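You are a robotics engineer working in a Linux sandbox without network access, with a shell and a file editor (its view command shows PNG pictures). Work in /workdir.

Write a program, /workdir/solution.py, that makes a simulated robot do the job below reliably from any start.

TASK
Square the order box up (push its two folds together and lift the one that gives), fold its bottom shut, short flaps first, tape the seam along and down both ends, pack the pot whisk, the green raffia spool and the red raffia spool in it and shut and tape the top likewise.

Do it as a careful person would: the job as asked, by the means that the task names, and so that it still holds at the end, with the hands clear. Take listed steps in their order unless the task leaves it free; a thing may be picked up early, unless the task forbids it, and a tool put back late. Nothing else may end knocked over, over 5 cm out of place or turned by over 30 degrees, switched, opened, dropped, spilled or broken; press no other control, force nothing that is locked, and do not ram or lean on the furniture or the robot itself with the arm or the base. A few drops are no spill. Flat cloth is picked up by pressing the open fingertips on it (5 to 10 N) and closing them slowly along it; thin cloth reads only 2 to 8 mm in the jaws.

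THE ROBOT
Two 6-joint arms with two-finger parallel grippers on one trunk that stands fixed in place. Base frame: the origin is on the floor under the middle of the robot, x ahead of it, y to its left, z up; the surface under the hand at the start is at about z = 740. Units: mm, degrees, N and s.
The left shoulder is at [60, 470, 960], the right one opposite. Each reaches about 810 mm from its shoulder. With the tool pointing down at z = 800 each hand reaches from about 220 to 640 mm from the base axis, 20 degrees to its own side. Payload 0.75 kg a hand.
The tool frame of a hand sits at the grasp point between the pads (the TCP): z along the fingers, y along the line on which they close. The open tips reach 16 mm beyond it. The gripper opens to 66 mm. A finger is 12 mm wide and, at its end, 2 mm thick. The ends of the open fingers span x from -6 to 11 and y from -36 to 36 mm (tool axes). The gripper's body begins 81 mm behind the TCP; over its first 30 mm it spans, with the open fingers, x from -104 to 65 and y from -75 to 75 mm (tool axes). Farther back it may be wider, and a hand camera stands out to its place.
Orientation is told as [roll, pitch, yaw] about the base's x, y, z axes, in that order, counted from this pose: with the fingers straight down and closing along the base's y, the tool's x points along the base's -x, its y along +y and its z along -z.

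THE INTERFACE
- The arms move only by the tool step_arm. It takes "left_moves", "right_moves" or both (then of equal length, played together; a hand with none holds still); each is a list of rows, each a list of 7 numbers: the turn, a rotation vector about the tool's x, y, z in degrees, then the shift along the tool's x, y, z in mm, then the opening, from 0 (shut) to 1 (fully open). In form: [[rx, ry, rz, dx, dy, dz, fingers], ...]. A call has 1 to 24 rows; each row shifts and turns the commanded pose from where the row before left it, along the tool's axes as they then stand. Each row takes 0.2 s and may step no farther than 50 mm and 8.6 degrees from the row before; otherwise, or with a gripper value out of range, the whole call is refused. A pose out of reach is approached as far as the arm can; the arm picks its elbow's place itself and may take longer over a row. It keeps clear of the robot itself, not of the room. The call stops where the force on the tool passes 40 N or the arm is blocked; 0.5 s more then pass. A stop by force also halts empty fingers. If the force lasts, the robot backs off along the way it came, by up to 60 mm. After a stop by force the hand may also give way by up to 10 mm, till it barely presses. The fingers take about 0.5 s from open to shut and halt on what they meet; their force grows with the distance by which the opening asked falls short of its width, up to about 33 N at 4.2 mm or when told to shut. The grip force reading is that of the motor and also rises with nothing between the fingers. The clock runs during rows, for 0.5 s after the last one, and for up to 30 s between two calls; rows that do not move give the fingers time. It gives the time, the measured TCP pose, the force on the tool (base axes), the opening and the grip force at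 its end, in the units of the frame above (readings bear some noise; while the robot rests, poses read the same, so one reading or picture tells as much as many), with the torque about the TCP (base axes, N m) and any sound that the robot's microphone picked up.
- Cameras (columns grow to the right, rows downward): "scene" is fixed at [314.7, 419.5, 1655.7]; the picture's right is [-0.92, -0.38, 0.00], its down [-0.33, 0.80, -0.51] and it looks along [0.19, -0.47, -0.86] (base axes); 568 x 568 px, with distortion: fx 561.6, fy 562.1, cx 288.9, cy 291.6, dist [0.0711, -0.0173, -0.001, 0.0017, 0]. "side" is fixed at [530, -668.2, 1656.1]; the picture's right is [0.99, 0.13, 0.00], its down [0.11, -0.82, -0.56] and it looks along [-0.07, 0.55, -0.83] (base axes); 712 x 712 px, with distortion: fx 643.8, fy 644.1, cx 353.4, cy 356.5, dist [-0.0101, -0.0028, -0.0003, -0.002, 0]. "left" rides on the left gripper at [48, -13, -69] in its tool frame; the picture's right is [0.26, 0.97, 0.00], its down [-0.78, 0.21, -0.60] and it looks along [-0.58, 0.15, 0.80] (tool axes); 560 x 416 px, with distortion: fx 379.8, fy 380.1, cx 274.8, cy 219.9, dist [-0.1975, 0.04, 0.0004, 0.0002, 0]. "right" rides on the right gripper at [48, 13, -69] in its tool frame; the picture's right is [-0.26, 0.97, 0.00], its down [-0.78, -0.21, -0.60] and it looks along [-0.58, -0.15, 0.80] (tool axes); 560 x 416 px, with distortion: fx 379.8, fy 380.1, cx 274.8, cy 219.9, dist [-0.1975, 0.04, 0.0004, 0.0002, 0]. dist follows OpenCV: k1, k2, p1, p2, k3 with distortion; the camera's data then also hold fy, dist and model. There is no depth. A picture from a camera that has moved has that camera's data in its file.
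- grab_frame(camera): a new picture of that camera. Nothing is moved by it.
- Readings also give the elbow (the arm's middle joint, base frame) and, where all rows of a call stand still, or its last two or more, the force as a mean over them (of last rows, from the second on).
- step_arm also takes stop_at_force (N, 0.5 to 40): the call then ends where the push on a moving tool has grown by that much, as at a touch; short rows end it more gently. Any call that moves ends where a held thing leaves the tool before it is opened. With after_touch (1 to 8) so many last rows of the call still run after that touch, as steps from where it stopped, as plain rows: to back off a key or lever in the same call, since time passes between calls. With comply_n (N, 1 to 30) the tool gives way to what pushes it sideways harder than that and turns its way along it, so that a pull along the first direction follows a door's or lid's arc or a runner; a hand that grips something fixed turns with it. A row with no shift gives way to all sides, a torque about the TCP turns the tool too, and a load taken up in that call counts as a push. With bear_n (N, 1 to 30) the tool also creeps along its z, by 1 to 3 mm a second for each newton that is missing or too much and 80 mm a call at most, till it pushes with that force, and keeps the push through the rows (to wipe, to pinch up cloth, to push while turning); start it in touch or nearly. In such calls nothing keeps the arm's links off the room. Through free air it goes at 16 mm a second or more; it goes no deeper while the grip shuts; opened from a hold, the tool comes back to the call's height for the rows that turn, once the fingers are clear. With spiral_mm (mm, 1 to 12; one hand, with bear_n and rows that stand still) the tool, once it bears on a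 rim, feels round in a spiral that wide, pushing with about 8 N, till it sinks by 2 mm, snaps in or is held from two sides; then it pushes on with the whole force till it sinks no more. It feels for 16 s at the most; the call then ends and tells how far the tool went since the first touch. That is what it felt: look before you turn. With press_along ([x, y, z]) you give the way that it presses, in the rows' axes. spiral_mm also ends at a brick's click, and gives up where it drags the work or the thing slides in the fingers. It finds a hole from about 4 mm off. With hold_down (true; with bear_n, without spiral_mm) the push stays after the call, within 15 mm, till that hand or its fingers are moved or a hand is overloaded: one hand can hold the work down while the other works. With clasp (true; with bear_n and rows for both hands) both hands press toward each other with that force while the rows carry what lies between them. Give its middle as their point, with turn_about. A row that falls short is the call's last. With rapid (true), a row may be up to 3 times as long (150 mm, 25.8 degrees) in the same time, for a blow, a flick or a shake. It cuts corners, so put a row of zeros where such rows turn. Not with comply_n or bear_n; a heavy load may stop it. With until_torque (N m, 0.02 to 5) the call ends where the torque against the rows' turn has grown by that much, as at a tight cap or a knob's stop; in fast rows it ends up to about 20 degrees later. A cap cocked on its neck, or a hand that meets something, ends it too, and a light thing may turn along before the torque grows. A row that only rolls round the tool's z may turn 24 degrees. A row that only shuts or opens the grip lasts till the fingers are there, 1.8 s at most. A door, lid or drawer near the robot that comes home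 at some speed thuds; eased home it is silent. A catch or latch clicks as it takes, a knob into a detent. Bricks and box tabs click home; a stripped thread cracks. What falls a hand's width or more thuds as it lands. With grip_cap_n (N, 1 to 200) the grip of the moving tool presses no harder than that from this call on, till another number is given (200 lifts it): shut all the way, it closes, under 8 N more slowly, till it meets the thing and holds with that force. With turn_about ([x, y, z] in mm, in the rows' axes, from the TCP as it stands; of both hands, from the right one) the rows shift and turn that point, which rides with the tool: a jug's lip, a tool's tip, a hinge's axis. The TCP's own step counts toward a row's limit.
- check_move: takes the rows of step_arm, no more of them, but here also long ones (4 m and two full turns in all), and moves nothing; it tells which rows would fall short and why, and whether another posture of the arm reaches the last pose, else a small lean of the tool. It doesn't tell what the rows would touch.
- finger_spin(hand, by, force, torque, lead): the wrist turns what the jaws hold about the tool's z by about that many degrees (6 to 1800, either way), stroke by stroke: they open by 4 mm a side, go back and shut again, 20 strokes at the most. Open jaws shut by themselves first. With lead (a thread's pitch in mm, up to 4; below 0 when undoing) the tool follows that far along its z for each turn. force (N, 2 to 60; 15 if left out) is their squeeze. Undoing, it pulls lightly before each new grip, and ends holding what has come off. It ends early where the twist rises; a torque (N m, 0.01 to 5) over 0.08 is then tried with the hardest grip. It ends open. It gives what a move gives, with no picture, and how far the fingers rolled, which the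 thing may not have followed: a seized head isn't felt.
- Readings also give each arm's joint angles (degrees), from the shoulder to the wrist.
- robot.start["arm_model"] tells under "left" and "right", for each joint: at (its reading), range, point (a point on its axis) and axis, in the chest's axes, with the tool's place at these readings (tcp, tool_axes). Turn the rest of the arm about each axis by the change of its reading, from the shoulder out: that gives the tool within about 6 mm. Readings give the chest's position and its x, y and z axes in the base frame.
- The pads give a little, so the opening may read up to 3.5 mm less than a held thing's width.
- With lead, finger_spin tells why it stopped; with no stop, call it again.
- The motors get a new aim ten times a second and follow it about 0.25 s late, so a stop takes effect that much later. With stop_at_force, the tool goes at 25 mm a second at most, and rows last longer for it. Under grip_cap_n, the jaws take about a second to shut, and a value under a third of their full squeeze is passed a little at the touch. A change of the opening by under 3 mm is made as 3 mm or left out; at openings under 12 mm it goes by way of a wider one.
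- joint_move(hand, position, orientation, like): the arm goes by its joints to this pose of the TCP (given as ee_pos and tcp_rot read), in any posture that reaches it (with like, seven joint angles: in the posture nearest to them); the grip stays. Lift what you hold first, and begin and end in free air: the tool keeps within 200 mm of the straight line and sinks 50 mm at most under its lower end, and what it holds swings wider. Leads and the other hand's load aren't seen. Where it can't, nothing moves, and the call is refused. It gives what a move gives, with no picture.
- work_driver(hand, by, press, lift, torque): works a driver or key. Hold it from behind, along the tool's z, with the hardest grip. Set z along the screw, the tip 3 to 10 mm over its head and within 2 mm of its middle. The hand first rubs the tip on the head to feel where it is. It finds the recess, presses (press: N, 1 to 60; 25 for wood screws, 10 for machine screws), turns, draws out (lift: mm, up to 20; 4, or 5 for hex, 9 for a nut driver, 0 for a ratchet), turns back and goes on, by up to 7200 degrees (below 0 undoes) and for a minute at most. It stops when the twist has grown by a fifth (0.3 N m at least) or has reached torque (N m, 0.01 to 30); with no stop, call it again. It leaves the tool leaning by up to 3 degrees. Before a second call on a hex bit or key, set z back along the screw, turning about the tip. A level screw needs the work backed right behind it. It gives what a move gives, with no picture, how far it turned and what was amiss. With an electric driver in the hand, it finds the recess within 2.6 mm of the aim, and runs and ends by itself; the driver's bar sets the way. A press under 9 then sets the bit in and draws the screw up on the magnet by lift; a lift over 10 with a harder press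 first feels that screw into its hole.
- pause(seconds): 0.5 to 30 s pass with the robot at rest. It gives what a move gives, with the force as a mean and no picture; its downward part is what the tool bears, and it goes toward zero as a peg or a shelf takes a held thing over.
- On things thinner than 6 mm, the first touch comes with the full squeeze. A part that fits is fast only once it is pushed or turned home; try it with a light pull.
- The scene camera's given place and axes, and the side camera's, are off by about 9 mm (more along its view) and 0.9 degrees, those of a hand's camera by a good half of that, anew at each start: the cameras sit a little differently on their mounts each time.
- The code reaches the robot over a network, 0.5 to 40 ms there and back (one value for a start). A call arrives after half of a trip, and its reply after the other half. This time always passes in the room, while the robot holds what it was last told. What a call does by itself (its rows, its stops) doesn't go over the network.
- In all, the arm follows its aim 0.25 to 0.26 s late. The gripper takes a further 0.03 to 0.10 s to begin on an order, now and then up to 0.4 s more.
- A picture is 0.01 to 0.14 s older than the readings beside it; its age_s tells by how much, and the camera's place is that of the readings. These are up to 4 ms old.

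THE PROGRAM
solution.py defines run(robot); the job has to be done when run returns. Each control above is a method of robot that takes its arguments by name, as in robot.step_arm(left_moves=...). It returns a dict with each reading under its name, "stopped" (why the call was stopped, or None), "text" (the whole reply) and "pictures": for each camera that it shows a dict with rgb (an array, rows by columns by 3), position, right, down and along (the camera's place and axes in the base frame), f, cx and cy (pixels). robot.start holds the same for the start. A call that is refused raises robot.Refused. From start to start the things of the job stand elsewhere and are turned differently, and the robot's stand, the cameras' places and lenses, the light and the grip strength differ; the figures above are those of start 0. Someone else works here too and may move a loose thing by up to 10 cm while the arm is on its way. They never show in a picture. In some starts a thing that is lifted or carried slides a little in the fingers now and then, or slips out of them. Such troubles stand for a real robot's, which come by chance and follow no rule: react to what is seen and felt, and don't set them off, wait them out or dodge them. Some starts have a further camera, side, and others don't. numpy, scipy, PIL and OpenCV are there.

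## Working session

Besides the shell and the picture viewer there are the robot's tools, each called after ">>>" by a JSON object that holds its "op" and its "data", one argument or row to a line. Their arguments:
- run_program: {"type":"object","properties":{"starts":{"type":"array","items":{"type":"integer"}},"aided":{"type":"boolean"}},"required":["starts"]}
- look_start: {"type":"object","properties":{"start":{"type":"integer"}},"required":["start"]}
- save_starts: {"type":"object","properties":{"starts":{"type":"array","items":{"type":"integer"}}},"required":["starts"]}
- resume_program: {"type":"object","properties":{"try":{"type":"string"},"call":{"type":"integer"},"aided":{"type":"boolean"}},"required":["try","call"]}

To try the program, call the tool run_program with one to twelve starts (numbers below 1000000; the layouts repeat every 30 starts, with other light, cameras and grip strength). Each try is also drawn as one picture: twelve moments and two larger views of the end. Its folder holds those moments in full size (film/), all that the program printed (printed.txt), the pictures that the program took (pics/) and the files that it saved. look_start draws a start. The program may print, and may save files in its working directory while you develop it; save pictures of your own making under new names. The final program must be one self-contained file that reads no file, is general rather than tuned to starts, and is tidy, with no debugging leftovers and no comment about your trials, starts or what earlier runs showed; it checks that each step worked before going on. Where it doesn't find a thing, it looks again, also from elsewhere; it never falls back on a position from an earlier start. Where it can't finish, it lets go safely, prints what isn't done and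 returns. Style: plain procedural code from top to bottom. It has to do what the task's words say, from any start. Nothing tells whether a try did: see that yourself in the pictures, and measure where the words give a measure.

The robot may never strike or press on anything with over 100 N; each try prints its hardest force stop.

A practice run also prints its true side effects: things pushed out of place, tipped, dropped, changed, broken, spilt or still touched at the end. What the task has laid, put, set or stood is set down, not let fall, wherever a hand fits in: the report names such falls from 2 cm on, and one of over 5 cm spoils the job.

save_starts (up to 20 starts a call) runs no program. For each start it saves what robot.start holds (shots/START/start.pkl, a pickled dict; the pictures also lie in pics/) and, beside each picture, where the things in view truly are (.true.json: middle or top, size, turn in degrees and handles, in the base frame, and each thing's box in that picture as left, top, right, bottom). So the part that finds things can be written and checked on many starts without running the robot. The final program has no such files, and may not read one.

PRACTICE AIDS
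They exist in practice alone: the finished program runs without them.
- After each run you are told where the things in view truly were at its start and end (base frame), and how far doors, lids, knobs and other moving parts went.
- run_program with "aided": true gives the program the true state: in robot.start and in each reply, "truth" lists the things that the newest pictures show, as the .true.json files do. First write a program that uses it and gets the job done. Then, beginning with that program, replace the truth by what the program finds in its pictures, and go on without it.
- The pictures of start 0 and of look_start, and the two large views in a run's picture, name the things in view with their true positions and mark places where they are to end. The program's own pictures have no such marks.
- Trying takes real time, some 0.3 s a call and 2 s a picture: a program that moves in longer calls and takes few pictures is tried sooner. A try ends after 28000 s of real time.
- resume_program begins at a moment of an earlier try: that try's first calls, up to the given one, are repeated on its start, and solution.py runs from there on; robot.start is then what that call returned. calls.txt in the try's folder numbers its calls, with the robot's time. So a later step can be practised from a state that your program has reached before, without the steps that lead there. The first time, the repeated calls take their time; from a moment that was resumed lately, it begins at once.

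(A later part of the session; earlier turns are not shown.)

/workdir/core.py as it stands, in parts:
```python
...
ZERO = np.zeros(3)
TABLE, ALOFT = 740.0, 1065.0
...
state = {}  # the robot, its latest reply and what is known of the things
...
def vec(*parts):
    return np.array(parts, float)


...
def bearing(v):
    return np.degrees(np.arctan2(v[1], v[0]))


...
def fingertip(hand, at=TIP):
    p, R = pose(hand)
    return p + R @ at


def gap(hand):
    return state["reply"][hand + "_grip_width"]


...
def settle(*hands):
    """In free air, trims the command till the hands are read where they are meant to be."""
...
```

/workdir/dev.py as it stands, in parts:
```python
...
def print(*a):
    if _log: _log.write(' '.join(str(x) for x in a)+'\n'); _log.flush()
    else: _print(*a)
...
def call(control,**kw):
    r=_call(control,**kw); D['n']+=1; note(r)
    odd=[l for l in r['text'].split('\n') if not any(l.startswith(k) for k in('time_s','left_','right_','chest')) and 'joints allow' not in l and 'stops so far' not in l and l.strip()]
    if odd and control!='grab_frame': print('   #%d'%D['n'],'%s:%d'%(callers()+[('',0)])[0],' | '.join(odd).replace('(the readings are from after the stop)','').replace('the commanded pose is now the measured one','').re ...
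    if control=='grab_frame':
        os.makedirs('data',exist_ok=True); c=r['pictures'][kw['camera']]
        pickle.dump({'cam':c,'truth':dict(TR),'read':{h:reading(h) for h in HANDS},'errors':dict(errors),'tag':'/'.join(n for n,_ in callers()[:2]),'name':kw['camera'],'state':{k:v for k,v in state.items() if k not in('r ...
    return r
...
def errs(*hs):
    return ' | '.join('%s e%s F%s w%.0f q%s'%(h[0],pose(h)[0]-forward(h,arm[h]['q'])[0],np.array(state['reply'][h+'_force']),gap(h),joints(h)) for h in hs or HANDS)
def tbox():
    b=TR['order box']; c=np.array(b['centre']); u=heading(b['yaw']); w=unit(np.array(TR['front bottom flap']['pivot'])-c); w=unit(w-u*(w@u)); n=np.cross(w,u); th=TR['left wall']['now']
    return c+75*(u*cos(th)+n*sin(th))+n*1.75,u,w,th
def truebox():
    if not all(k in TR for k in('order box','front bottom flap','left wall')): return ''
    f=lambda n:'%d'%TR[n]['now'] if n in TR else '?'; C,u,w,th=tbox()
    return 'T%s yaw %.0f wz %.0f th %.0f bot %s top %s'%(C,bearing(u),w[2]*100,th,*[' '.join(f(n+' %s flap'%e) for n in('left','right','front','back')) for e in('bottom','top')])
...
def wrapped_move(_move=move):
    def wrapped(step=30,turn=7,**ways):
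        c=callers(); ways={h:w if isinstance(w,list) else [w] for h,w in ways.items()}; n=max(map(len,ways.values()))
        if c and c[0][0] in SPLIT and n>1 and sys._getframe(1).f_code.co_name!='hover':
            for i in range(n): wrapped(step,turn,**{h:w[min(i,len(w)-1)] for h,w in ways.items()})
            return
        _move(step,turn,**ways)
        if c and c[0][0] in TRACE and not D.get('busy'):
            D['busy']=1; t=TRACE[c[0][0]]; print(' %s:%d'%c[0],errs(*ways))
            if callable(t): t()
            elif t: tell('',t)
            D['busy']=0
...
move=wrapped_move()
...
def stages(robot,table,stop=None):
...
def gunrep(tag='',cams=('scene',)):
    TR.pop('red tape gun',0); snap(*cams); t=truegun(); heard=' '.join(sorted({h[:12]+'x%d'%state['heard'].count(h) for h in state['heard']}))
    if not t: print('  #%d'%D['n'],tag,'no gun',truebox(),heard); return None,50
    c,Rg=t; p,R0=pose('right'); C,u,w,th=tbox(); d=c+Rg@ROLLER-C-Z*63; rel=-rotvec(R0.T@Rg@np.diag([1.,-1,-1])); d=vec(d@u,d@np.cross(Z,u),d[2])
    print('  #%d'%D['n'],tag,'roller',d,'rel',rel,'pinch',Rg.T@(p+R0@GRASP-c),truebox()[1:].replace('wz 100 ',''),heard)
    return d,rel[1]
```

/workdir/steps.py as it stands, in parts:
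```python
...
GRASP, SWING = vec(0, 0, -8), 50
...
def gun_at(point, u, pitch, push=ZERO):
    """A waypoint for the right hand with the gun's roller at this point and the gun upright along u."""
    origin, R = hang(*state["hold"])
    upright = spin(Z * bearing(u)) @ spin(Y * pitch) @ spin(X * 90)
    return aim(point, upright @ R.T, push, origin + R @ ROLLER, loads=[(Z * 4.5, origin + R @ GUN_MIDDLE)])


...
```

```bash
cd /workdir && ls runs | tail -42 | tr '\n' ' '; echo; grep -l -i "rip" runs/*/log.txt; cut -c1-200 runs/049*/log.txt | grep -v "^ *$" | tail -60
```

```text
025_start10 026_start10 027_start10 028_start10 029_start10 030_start10 031_start10 032_start7 033_start7 034_start7 035_start7 036_start7 037_start7 038_start7 039_start7 040_start7 041_start7 042_start7 043_start7 044_start7 045_start7 046_start7 047_start7 048_start7 049_start27 049_start7 050_start10 050_start14 050_start18 050_start23 050_start27 050_start3 050_start5 050_start7 051_start7 052_start7 053_start7 054_start7 055_start7 056_start7 057_start7 058_start7 
runs/014_start27/log.txt
runs/026_start10/log.txt
runs/027_start10/log.txt
runs/028_start10/log.txt
runs/031_start10/log.txt
== MARK gun call 23 t 33.0
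  #26 200 20 100 C [424 -195 745] yaw -85 w [-100 -9 0] th 2 bot 0 0 0 0 top 0 0 0 0
#26   r e[-3 1 -2] F[-12 -0 -9] w22 q[3 14 65 32 74 -37]
      roller uvz [136 57 130] rel [-2 42 2] pinch [-71 -16 -10] c [-74 -65 14]
  #29 160 -60 150 C [424 -195 745] yaw -85 w [-100 -9 0] th 2 bot 0 0 0 0 top 0 0 0 0
#29   r e[-2 2 -1] F[-17 4 -4] w22 q[-12 51 54 65 93 -39]
      roller uvz [94 13 46] rel [1 40 2] pinch [-79 -20 -9] c [-62 -78 7]
  #32 160 0 150 C [424 -195 745] yaw -85 w [-100 -9 0] th 2 bot 0 0 0 0 top 0 0 0 0
#32   r e[-1 1 -8] F[4 -1 -9] w22 q[-12 49 48 66 97 -31]
      roller uvz [92 18 100] rel [-1 41 1] pinch [-78 -23 -8] c [-64 -76 9]
  #35 140 12 115 C [424 -195 745] yaw -85 w [-100 -9 0] th 2 bot 0 0 0 0 top 0 0 0 0
#35   r e[0 3 -5] F[17 0 -0] w22 q[0 17 70 43 77 -36]
      roller uvz [86 15 114] rel [-0 41 3] pinch [-75 -17 -10] c [-68 -72 14]
  #38 100 12 90 C [424 -195 745] yaw -85 w [-100 -9 0] th 2 bot 0 0 0 0 top 0 0 0 0
#38   r e[-1 3 -3] F[13 5 2] w22 q[23 -1 85 14 59 -21]
      roller uvz [61 1 125] rel [2 43 5] pinch [-68 -17 -12] c [-70 -70 14]
  #41 0 12 88 C [424 -195 745] yaw -85 w [-100 -9 0] th 2 bot 0 0 0 0 top 0 0 0 0
#41   r e[-2 0 -4] F[10 9 2] w22 q[42 -5 89 -2 57 1]
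      roller uvz [-20 -50 127] rel [-0 45 4] pinch [-63 -20 -11] c [-74 -67 10]
  #44 -120 12 75 C [424 -195 745] yaw -85 w [-100 -9 0] th 2 bot 0 0 0 0 top 0 0 0 0
#44   r e[-2 -1 0] F[-3 -11 -10] w22 q[73 6 76 -32 70 30]
      roller uvz [-122 -111 141] rel [-1 47 4] pinch [-57 -22 -9] c [-76 -65 5]
  #47 -150 7 42 C [424 -195 745] yaw -85 w [-100 -9 0] th 2 bot 0 0 0 0 top 0 0 0 0
#47   r e[-4 -1 -1] F[2 -17 -9] w22 q[93 36 47 -59 96 27]
      roller uvz [-155 -139 141] rel [-1 48 1] pinch [-52 -26 -14] c [-78 -62 0]
  #50 -155 0 15 C [424 -195 745] yaw -85 w [-100 -9 0] th 2 bot 0 0 0 0 top 0 0 0 0
#50   r e[-3 -1 1] F[4 -22 -5] w22 q[100 58 33 -78 103 17]
      roller uvz [-158 -147 138] rel [-2 47 -1] pinch [-51 -30 -18] c [-76 -65 -7]
  #53 -155 -60 10 C [424 -195 745] yaw -85 w [-100 -9 0] th 2 bot 0 0 0 0 top 0 0 0 0
#53   r e[-2 -2 1] F[4 -22 -1] w22 q[100 66 34 -79 103 21]
      roller uvz [-158 -145 82] rel [-3 48 -1] pinch [-50 -32 -17] c [-75 -66 -7]
  #56 -155 -120 10 C [424 -195 745] yaw -85 w [-100 -9 0] th 2 bot 0 0 0 0 top 0 0 0 0
#56   r e[-2 -2 3] F[2 -14 -0] w22 q[100 68 35 -78 102 28]
      roller uvz [-165 -144 40] rel [-3 47 -0] pinch [-50 -30 -16] c [-75 -66 -9]
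   #57 stopped in row 3 (right hand): the force on the tool passed its limit at 40 N (the readings are from after the stop); the commanded pose is now the me
     #57 r rows 6 sum [55 -41 160] first [13 -9 34] tip [174 91 886] F [3 -20 -1] trim [1 -7 -5 -3 4 4] slip [10 10 -10 10 -10 10]
  #59 -150 -60 50 C [424 -195 745] yaw -85 w [-100 -9 0] th 2 bot 0 0 0 0 top 0 0 0 0
#59   r e[-0 0 -0] F[3 -20 -1] w22 q[100 67 41 -74 100 33]
      roller uvz [-161 -145 6] rel [-2 48 -0] pinch [-48 -29 -15] c [-75 -66 -5]
   #60 stopped in row 3 (right hand): the force on the tool passed its limit at 40 N (the readings are from after the stop) (hand on the robot's body); the c
     #60 r rows 15 sum [151 -150 365] first [14 -14 35] tip [178 80 876] F [3 -16 -2] trim [1 -7 -5 -3 4 4] slip [0 0 0 0 0 0]
  #62 0 -60 88 C [424 -195 745] yaw -85 w [-100 -9 0] th 2 bot 0 0 0 0 top 0 0 0 0
#62   r e[-0 0 -0] F[3 -16 -2] w22 q[99 63 49 -72 97 40]
      roller uvz [-160 -143 -17] rel [-2 49 -1] pinch [-45 -28 -13] c [-75 -66 -7]
   #63 stopped in row 11 (right hand): the force on the tool passed its limit at 40 N (the readings are from after the stop); the commanded pose is now the m
     #63 r rows 22 sum [406 -331 245] first [32 -3 -12] tip [383 8 926] F [-9 -12 -7] trim [1 -7 -5 -3 4 4] slip [0 0 0 0 0 0]
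  #65 140 -60 115 C [424 -195 745] yaw -85 w [-100 -9 0] th 2 bot 0 0 0 0 top 0 0 0 0
#65   r e[0 0 -0] F[-9 -12 -7] w22 q[66 59 21 -28 103 -1]
      roller uvz [-62 -96 5] rel [-2 45 -1] pinch [-60 -16 -20] c [-65 -42 63]
   #66 stopped in row 3 (right hand): the force on the tool passed its limit at 40 N (the readings are from after the stop); the commanded pose is now the me
     #66 r rows 20 sum [250 -256 318] first [15 -14 25] tip [392 -6 878] F [-3 -6 -7] trim [1 -7 -5 -3 4 4] slip [0 0 0 0 0 0]
  #68 160 -110 145 C [424 -195 745] yaw -85 w [-100 -9 0] th 2 bot 0 0 0 0 top 0 0 0 0
#68   r e[0 0 -0] F[-3 -6 -7] w22 q[64 59 29 -26 99 -1]
      roller uvz [-45 -91 -26] rel [-3 46 1] pinch [-53 -13 -21] c [-61 -40 68]
   #69 stopped in row 3 (right hand): the force on the tool passed its limit at 40 N (the readings are from after the stop); the commanded pose is now the me
     #69 r rows 15 sum [229 -160 380] first [15 -18 40] tip [388 -18 846] F [-3 -6 -4] trim [1 -7 -5 -3 4 4] slip [0 0 0 0 0 0]
  #71 200 20 100 C [424 -195 745] yaw -85 w [-100 -9 0] th 2 bot 0 0 0 0 top 0 0 0 0
#71   r e[0 0 -0] F[-3 -6 -4] w22 q[63 58 37 -25 94 1]
      roller uvz [-26 -108 -33] rel [-5 39 0] pinch [-52 -17 -19] c [-60 -26 76]
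== MARK cal call 71 t 56.8
```

```bash
cd /workdir && for r in 027 028 031; do echo == $r; cut -c1-150 runs/$r*/log.txt | grep -v "^ *$" | grep -i -E "roller|rip|snap|gun|rel" | head -34; done
```

```text
== 027
#159  roller [ 456. -196.  950.] a [ 18. -40. -90.] c [-82. -56.   9.] rel [-1. 54.  1.] F [11. 15.  6.] q [ 52  14  62 -31  79   9]
#161 press 4 roller [ 480. -183.  951.] a [ 22. -36. -91.] c [-83. -55.   2.] rel [-0. 54.  0.] F [-10.  -9. -10.] q [ 51  15  62 -31  75  10]
#164 roll roller [ 455. -149.  950.] a [ 22. -35. -91.] c [-83. -56.   2.] rel [-0. 54.  0.] F [ -8. -13. -12.] q [ 56  16  59 -32  77  13]
#166 press 8 roller [ 460. -160.  949.] a [ 21. -36. -91.] c [-82. -57.   4.] rel [-2. 54.  1.] F [ -8. -12.  -9.] q [ 55  17  59 -33  78  13]
   #167 heard: rip
#169 roll roller [ 441. -133.  949.] a [ 22. -36. -91.] c [-81. -59.   4.] rel [-1. 53.  1.] F [ -7. -12.  -8.] q [ 59  19  55 -34  80  14]
#171 press 12 roller [ 445. -135.  949.] a [ 22. -36. -91.] c [-81. -59.   3.] rel [-2. 54.  1.] F [2. 7. 7.] q [ 58  19  55 -34  80  14]
   #172 heard: rip
#174 roll roller [ 431. -117.  950.] a [ 23. -37. -90.] c [-81. -59.   3.] rel [-1. 53.  1.] F [ -5. -13.  -5.] q [ 62  22  52 -35  82  14]
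#176 press 16 roller [ 431. -117.  950.] a [ 23. -37. -90.] c [-81. -59.   4.] rel [-1. 54.  1.] F [-5. -7.  1.] q [ 62  22  51 -35  83  15]
   #177 heard: rip
#179 roll roller [ 423. -105.  950.] a [ 26. -41. -87.] c [-81. -59.   4.] rel [ 1. 54.  3.] F [ -5. -14.  -3.] q [ 64  26  46 -36  86  15]
== 028
   #182 heard: rip
   #184 heard: rip
#186 roll roller [383. -53. 950.] a [ 23. -40. -89.] c [-81. -59.   5.] rel [-0. 53.  3.] F [ -3. -17.  -4.] q [ 70  38  23 -38  97  14]
#189 al 80 roller [380. -46. 949.] a [  8. -19. -98.] c [-84. -54.   3.] rel [ 2. 53.  1.] F [ 8. 15. 12.] q [ 61  23  45 -22  83  20]
#192 al 95 roller [378. -44. 950.] a [  -9.    4. -100.] c [-84. -55.   5.] rel [ 1. 53.  0.] F [10. 11.  9.] q [48 14 60 -4 72 17]
#195 al 110 roller [374. -43. 951.] a [-25.  27. -93.] c [-82. -58.   6.] rel [-2. 53. -0.] F [11.  8.  6.] q [36 11 71 17 64  7]
#198 al 125 roller [380. -47. 951.] a [-38.  45. -81.] c [-82. -58.   5.] rel [-1. 54. -1.] F [-0.  1.  2.] q [24 11 80 39 62 -8]
#201 off roller [370. -27. 976.] a [-36.  45. -81.] c [-81. -59.   3.] rel [-1. 54.  0.] F [ 7.  4. -6.] q [27 11 76 37 63 -4]
#204 off roller [ 353.   -8. 1010.] a [-23.  28. -93.] c [-80. -60.   2.] rel [-2. 53.  1.] F [-11.  -9. -15.] q [41 14 56 13 73 14]
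== 031
#159  roller [ 490. -240.  879.] a [-33.  36. -87.] c [-80. -59.   5.] rel [ 0. 55.  0.] F [-1.  0.  0.] q [  1  26  68  42  76 -32]
#161  roller [ 493. -204.  864.] a [-29.  37. -89.] c [-81. -59.   2.] rel [ 2. 54.  2.] F [19. -1. -4.] q [  4  24  73  44  70 -33]
#163  roller [ 492. -204.  862.] a [-26.  34. -90.] c [-78. -63.  -2.] rel [ 2. 55.  6.] F [-9. -6. -6.] q [  4  24  73  46  71 -35]
   #164 heard: rip
#165  roller [ 479. -217.  896.] a [-29.  28. -92.] c [-64. -77.  -3.] rel [-4. 50. 15.] F [-13.  -4. -10.] q [  4  25  65  47  77 -30]
#167  roller [ 478. -217.  920.] a [-32.  29. -90.] c [-65. -76.  -1.] rel [-10.  44.  20.] F [22. -5. -3.] q [  4  22  67  47  73 -20]
   #168 heard: rip
#169  roller [ 489. -209.  928.] a [-21.  21. -96.] c [-81. -59.   5.] rel [-8. 45. 19.] F [20. -2.  0.] q [11 13 74 32 62 -4]
#171  roller [ 482. -212.  923.] a [  -5.   -6. -100.] c [-77. -63.   8.] rel [-9. 44. 19.] F [13. -6. -6.] q [26  7 76  9 56  4]
   #172 heard: snap
#174  roller [ 408. -119.  951.] a [ 14. -35. -93.] c [-79. -61.  12.] rel [-9. 39. 20.] F [-2. -9.  3.] q [ 60  12  68 -34  65  38]
```

```bash
cd /workdir && ./Y 4 380 058 scene 6:18 490 -260 980 210
```

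```text
(no output)
```

View /workdir/v/a.png

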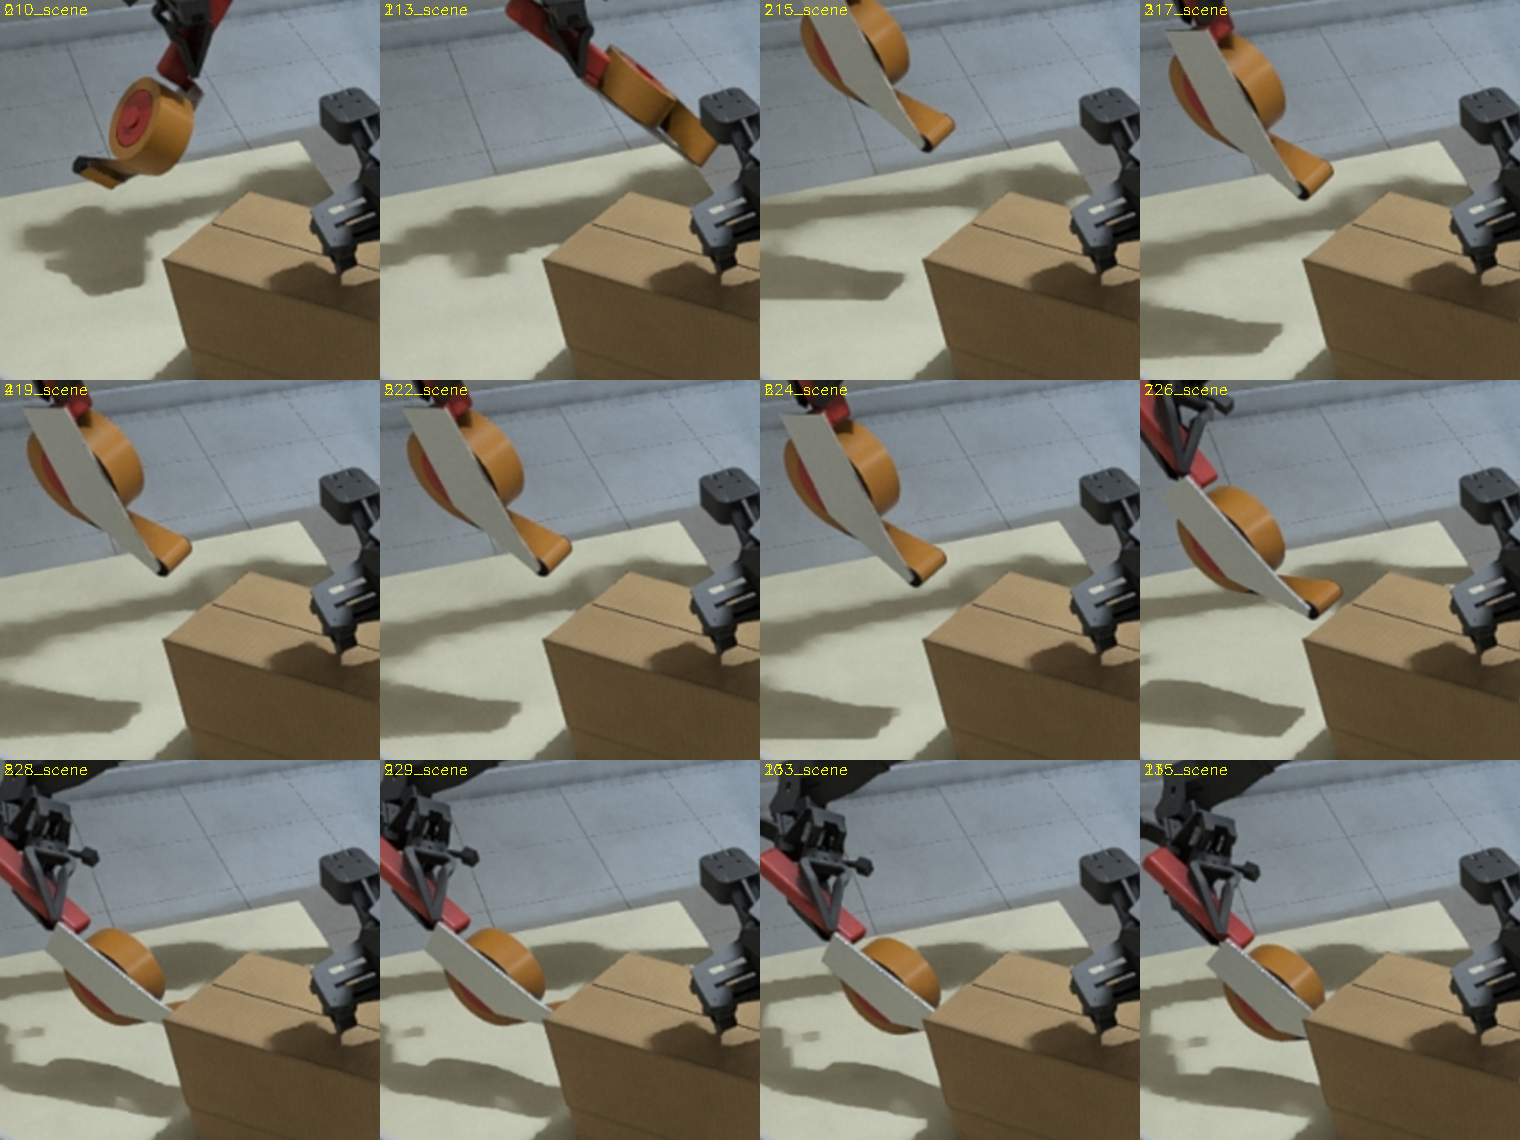

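```bash
cd /workdir && ./Y 3 500 058 left 0,1 0 0 0 0 right 2,3,4 0 0 0 0 scene 10 0 0 0 0; ls runs/058*/data | tr '\n' ' '
```

```text
156_right.pkl 158_right.pkl 163_scene.pkl 165_scene.pkl 167_scene.pkl 169_scene.pkl 172_scene.pkl 174_scene.pkl 177_scene.pkl 179_scene.pkl 181_scene.pkl 183_scene.pkl 184_left.pkl 185_right.pkl 186_scene.pkl 188_scene.pkl 190_scene.pkl 192_scene.pkl 193_scene.pkl 194_left.pkl 195_right.pkl 197_scene.pkl 199_scene.pkl 201_scene.pkl 203_scene.pkl 205_scene.pkl 207_scene.pkl 209_scene.pkl 211_scene.pkl 213_scene.pkl 215_scene.pkl 217_scene.pkl 219_scene.pkl 221_scene.pkl 223_scene.pkl 225_scene.pkl 227_scene.pkl 229_scene.pkl 231_scene.pkl 233_scene.pkl 235_scene.pkl 
```

View /workdir/v/a.png

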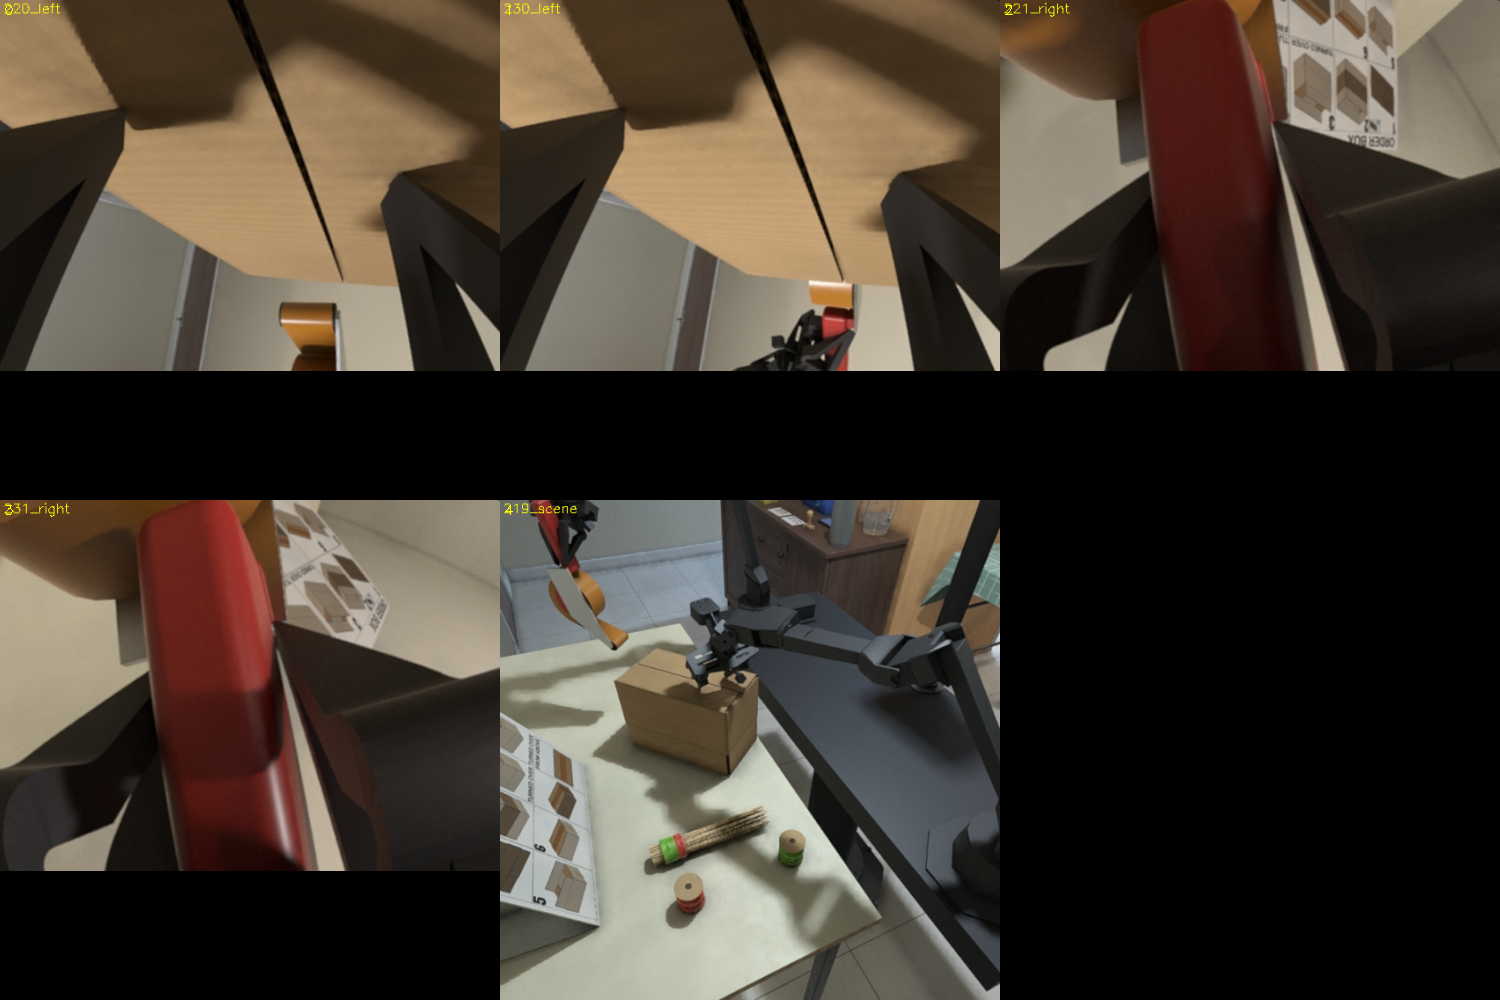

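```bash
cd /workdir && python3 - <<'E'
s=open('dev.py').read()
s=s.replace("""'pinch',Rg.T@(p+R0@GRASP-c),truebox()[1:].replace('wz 100 ',''),heard)""","""'c',vec(Rg[:,2]@u,Rg[2,2])*57,'al %.0f'%bearing((Rg[:,0]@u,-Rg[2,0])),'w%.0f'%gap('right'),truebox()[1:].replace('wz 100 ','') if D.get('tb')!=truebox() else '',heard); D['tb']=truebox(); state['heard'].clear()""")
s=s.replace("if odd and control!='grab_frame'","odd=[l for l in odd if l!='heard: rip' or not TRACE]\n    if odd and control!='grab_frame'")
s=s.replace("""t=TRACE[c[0][0]]; print(' %s:%d'%c[0],errs(*ways))""","""t=TRACE[c[0][0]]; print(' %s:%d'%c[0],errs(*ways)) if t is not gunrep else 0""")
open('dev.py','w').write(s)
E
cat > e2.py <<'E'
def tape(box):
    C,u,w,th=tbox(); v=np.cross(Z,u); middle=vec(*C[:2],TABLE+197); off=ZERO.copy(); F=6
    def roll(along, high, pitch, inward=0, down=0, aside=0):
        return gun_at(middle + u * along + v * aside + Z * (high + 2.5)+off, u, pitch, -u * inward - Z * down)
    def go(*a,step=7,**k):
        w=roll(*a,**k); move(right=w,step=step,turn=5); e=fingertip('right',w['at'])-w['point']
        d,rel=gunrep('%s e%s'%(a,vec(e@u,e@v,e[2]))); return d,rel,e
    def true_up(*a):
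        move(right=roll(*a)); settle('right'); d,rel,e=go(*a); off[:]+=u*(a[0]-d[0])-v*d[1]+Z*(a[1]-d[2])+e; print('off',vec(off@u,off@v,off[2]))
    state['hold'][0]=46
    move(right=roll(260, 30, 100, aside=-80))
    true_up(205,25,100); true_up(185,20,152); true_up(175,-60,152)
    go(160,-60,152); d,rel,e=go(153,-60,152,F); off+=u*(e@u)
    for h in (-60,-48,-36,-24,-12,-2): go(153,h,152,F,-1)
    go(151,6,142,F*.8,F*.5); go(146,11,125,F*.5,F*.8); go(138,12,100,1,F); d,rel,e=go(125,12,85,1,F); off+=Z*e[2]
    for a,f in((110,5),(95,5),(80,6),(65,6),(50,7),(35,7),(20,8)): go(a,12,82,1,f)
def run(robot):
    stages(robot,[('gun',0),('t',tape)])
E
./mk see.py steps.py dev.py e2.py
```

```text
(no output)
```

>>> {"op": "resume_program", "data": {
  "try": "058_start7",
  "call": 177,
  "aided": true
}}

```text
start 7: the program ran to its end; ended at 300 s after 53 calls; force stops 0; side effects: order box back bottom is still touched; order box front bottom is still touched; order gun is still touched; picture: runs/059_start7/film.png
truly, at the start (base frame, mm): order box middle [418.0, -122.0, 742.0], turned -85.0 degrees; pot whisk middle [418.0, 147.0, 764.0], turned 85.0 degrees; order box inside top [364.0, -126.0, 818.0], turned -85.0 degrees; green raffia spool middle [327.0, 262.0, 768.0], turned 8.0 degrees; red raffia spool middle [539.0, 269.0, 768.0], turned 23.0 degrees; order box front bottom flap middle [320.0, -130.0, 742.0], turned to 0.0 degrees (shut 90.0, open 0.0); order box left bottom flap middle [318.0, -67.0, 748.0], turned to 0.0 degrees (shut 90.0, open 0.0); order box left wall middle [413.0, -59.0, 748.0], turned to 2.0 degrees (shut 90.0, open 0.0); order box back bottom flap middle [332.0, -279.0, 751.0], turned to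 0.0 degrees (shut 90.0, open 0.0); order box back wall middle [430.0, -271.0, 751.0], turned to 178.0 degrees (shut 90.0, open 0.0); order box left top flap middle [507.0, -51.0, 748.0], turned to 0.0 degrees (shut 90.0, open 0.0); order box front top flap middle [517.0, -113.0, 742.0], turned to 0.0 degrees (shut 90.0, open 0.0); order box right bottom flap middle [341.0, -341.0, 744.0], turned to -0.0 degrees (shut 90.0, open 0.0); order box right wall middle [436.0, -334.0, 744.0], turned to 2.0 degrees (shut 90.0, open 0.0); order box back top flap middle [529.0, -263.0, 751.0], turned to 0.0 degrees (shut 90.0, open 0.0); order box right top flap middle [530.0, -326.0, 744.0], turned to -0.0 degrees (shut 90.0, open 0.0)
truly, at the end (base frame, mm): order box middle [331.0, -189.0, 876.0], turned -49.0 degrees; pot whisk middle [461.0, 161.0, 764.0], turned 90.0 degrees; order box inside top [389.0, -138.0, 931.0], turned -49.0 degrees; green raffia spool middle [327.0, 262.0, 768.0], turned 8.0 degrees; red raffia spool middle [539.0, 269.0, 768.0], turned 23.0 degrees; order box left bottom flap middle [323.0, -65.0, 932.0], turned to 91.7 degrees (shut 90.0, open 0.0); order box front bottom flap middle [360.0, -163.0, 937.0], turned to 90.3 degrees (shut 90.0, open 0.0); order box back bottom flap middle [422.0, -117.0, 937.0], turned to 90.4 degrees (shut 90.0, open 0.0); red tape gun middle [414.0, -196.0, 1094.0], turned -112.0 degrees; order box left wall middle [299.0, -36.0, 876.0], turned to 87.4 degrees (shut 90.0, open 0.0); order box back wall middle [451.0, -92.0, 876.0], turned to 92.6 degrees (shut 90.0, open 0.0); order box right bottom flap middle [459.0, -215.0, 931.0], turned to 93.6 degrees (shut 90.0, open 0.0); order box left top flap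 middle [299.0, -36.0, 781.0], turned to 0.0 degrees (shut 90.0, open 0.0); order box front top flap middle [332.0, -188.0, 778.0], turned to 1.5 degrees (shut 90.0, open 0.0); order box back top flap middle [450.0, -92.0, 778.0], turned to 1.1 degrees (shut 90.0, open 0.0); order box right wall middle [483.0, -245.0, 876.0], turned to 87.4 degrees (shut 90.0, open 0.0)
truly, parts that move: order box front bottom flap turns from 90 (shut) to 0 (open) degrees: 0 at the start, 0 to 90.3 on the way, 90.3 at the end; order box left bottom flap turns from 90 (shut) to 0 (open) degrees: 0 at the start, 0 to 91.8 on the way, 91.7 at the end; order box left wall turns from 90 (shut) to 0 (open) degrees: 2 at the start, 2 to 87.7 on the way, 87.4 at the end; order box back bottom flap turns from 90 (shut) to 0 (open) degrees: 0 at the start, 0 to 90.4 on the way, 90.4 at the end; order box back wall turns from 90 (shut) to 0 (open) degrees: 178 at the start, 92.3 to 178 on the way, 92.6 at the end; order box left top flap turns from 90 (shut) to 0 (open) degrees: 0 at the start, 0 to 0 on the way, 0 at the end; order box front top flap turns from 90 (shut) to 0 (open) degrees: 0 at the start, 0 to 1.8 on the way, 1.5 at the end; order box right bottom flap turns from 90 (shut) to 0 (open) degrees: -0 at the start, -0 to 93.6 on the way, 93.6 at the end
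```

```bash
cd /workdir && ./L 190 | grep -v "^   #.*heard"
```

```text
/workdir/runs/059_start7/
resumed 058_start7/state/258.9.pkl gun 0.1
  #182 (205, 25, 100) e[1 -0 -0] roller [205 -6 19] rel [3 46 2] c [3 0] al 99 w22 [392 -141 876] yaw -49 th 88 bot 91 93 89 90 top 0 0 1 1 
off [1 6 5]
  #188 (185, 20, 152) e[-1 1 1] roller [178 2 21] rel [2 46 2] c [0 -3] al 151 w22  
off [7 4 5]
  #192 (175, -60, 152) e[-1 -0 -1] roller [176 -3 -62] rel [2 45 2] c [2 -2] al 151 w22  
off [5 7 6]
  #194 (160, -60, 152) e[-0 -2 -8] roller [158 -1 -65] rel [2 46 1] c [2 -1] al 152 w22  
  #196 (153, -60, 152, 6) e[-2 -3 -7] roller [152 -2 -67] rel [2 46 2] c [2 -2] al 150 w22  
  #198 (153, -60, 152, 6, -1) e[-0 -2 -5] roller [151 -1 -66] rel [2 45 2] c [2 -2] al 150 w22  
  #200 (153, -48, 152, 6, -1) e[-2 -4 -6] roller [152 -3 -62] rel [1 45 5] c [3 -3] al 148 w22  
  #202 (153, -36, 152, 6, -1) e[-3 -4 -7] roller [152 -3 -52] rel [1 45 5] c [3 -3] al 147 w22  ripx1
  #204 (153, -24, 152, 6, -1) e[-3 -3 -8] roller [152 -1 -44] rel [1 45 5] c [3 -3] al 146 w22  
  #206 (153, -12, 152, 6, -1) e[-3 -3 -8] roller [151 -1 -30] rel [1 45 5] c [3 -3] al 147 w22  ripx1
  #208 (153, -2, 152, 6, -1) e[-3 -3 -6] roller [153 -2 -21] rel [1 45 6] c [3 -3] al 146 w22  
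  #210 (151, 6, 142, 4.800000000000001, 3.0) e[-4 -4 -11] roller [151 -3 -16] rel [1 45 5] c [3 -1] al 137 w22  ripx1
  #212 (146, 11, 125, 3.0, 4.800000000000001) e[-4 -5 -12] roller [151 -6 -9] rel [1 45 5] c [4 0] al 121 w22  
  #214 (138, 12, 100, 1, 6) e[-2 -7 -13] roller [151 -7 -5] rel [2 46 6] c [4 2] al 96 w22  
  #216 (125, 12, 85, 1, 6) e[6 -9 -11] roller [150 -7 1] rel [0 46 5] c [2 2] al 80 w22  
  #218 (110, 12, 82, 1, 5) e[21 -12 -11] roller [151 -11 -8] rel [1 46 6] c [3 3] al 75 w22  ripx1
  #220 (95, 12, 82, 1, 5) e[32 -12 -12] roller [151 -10 -9] rel [1 46 7] c [4 3] al 73 w22 [392 -141 876] yaw -49 th 87 bot 91 93 89 90 top 0 0 1 1 
  #222 (80, 12, 82, 1, 6) e[43 -14 -13] roller [152 -11 -9] rel [-1 46 8] c [3 3] al 70 w23  
  #224 (65, 12, 82, 1, 6) e[54 -15 -13] roller [152 -16 -8] rel [1 45 9] c [5 5] al 68 w23 [392 -141 877] yaw -49 th 87 bot 91 93 89 90 top 0 0 1 1 
  #226 (50, 12, 82, 1, 7) e[52 -15 -11] roller [151 -31 1] rel [6 40 15] c [11 12] al 63 w26 [391 -141 876] yaw -49 th 87 bot 91 93 89 90 top 0 0 1 1 
  #228 (35, 12, 82, 1, 7) e[43 -14 -4] roller [135 -40 14] rel [8 37 18] c [12 15] al 61 w27 [391 -141 876] yaw -49 th 87 bot 91 93 90 90 top 0 0 1 1 
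  #230 (20, 12, 82, 1, 8) e[-3 -9 0] roller [28 -69 15] rel [7 28 4] c [5 18] al 80 w21  snapx1
== MARK t call 230 t 300.1
```

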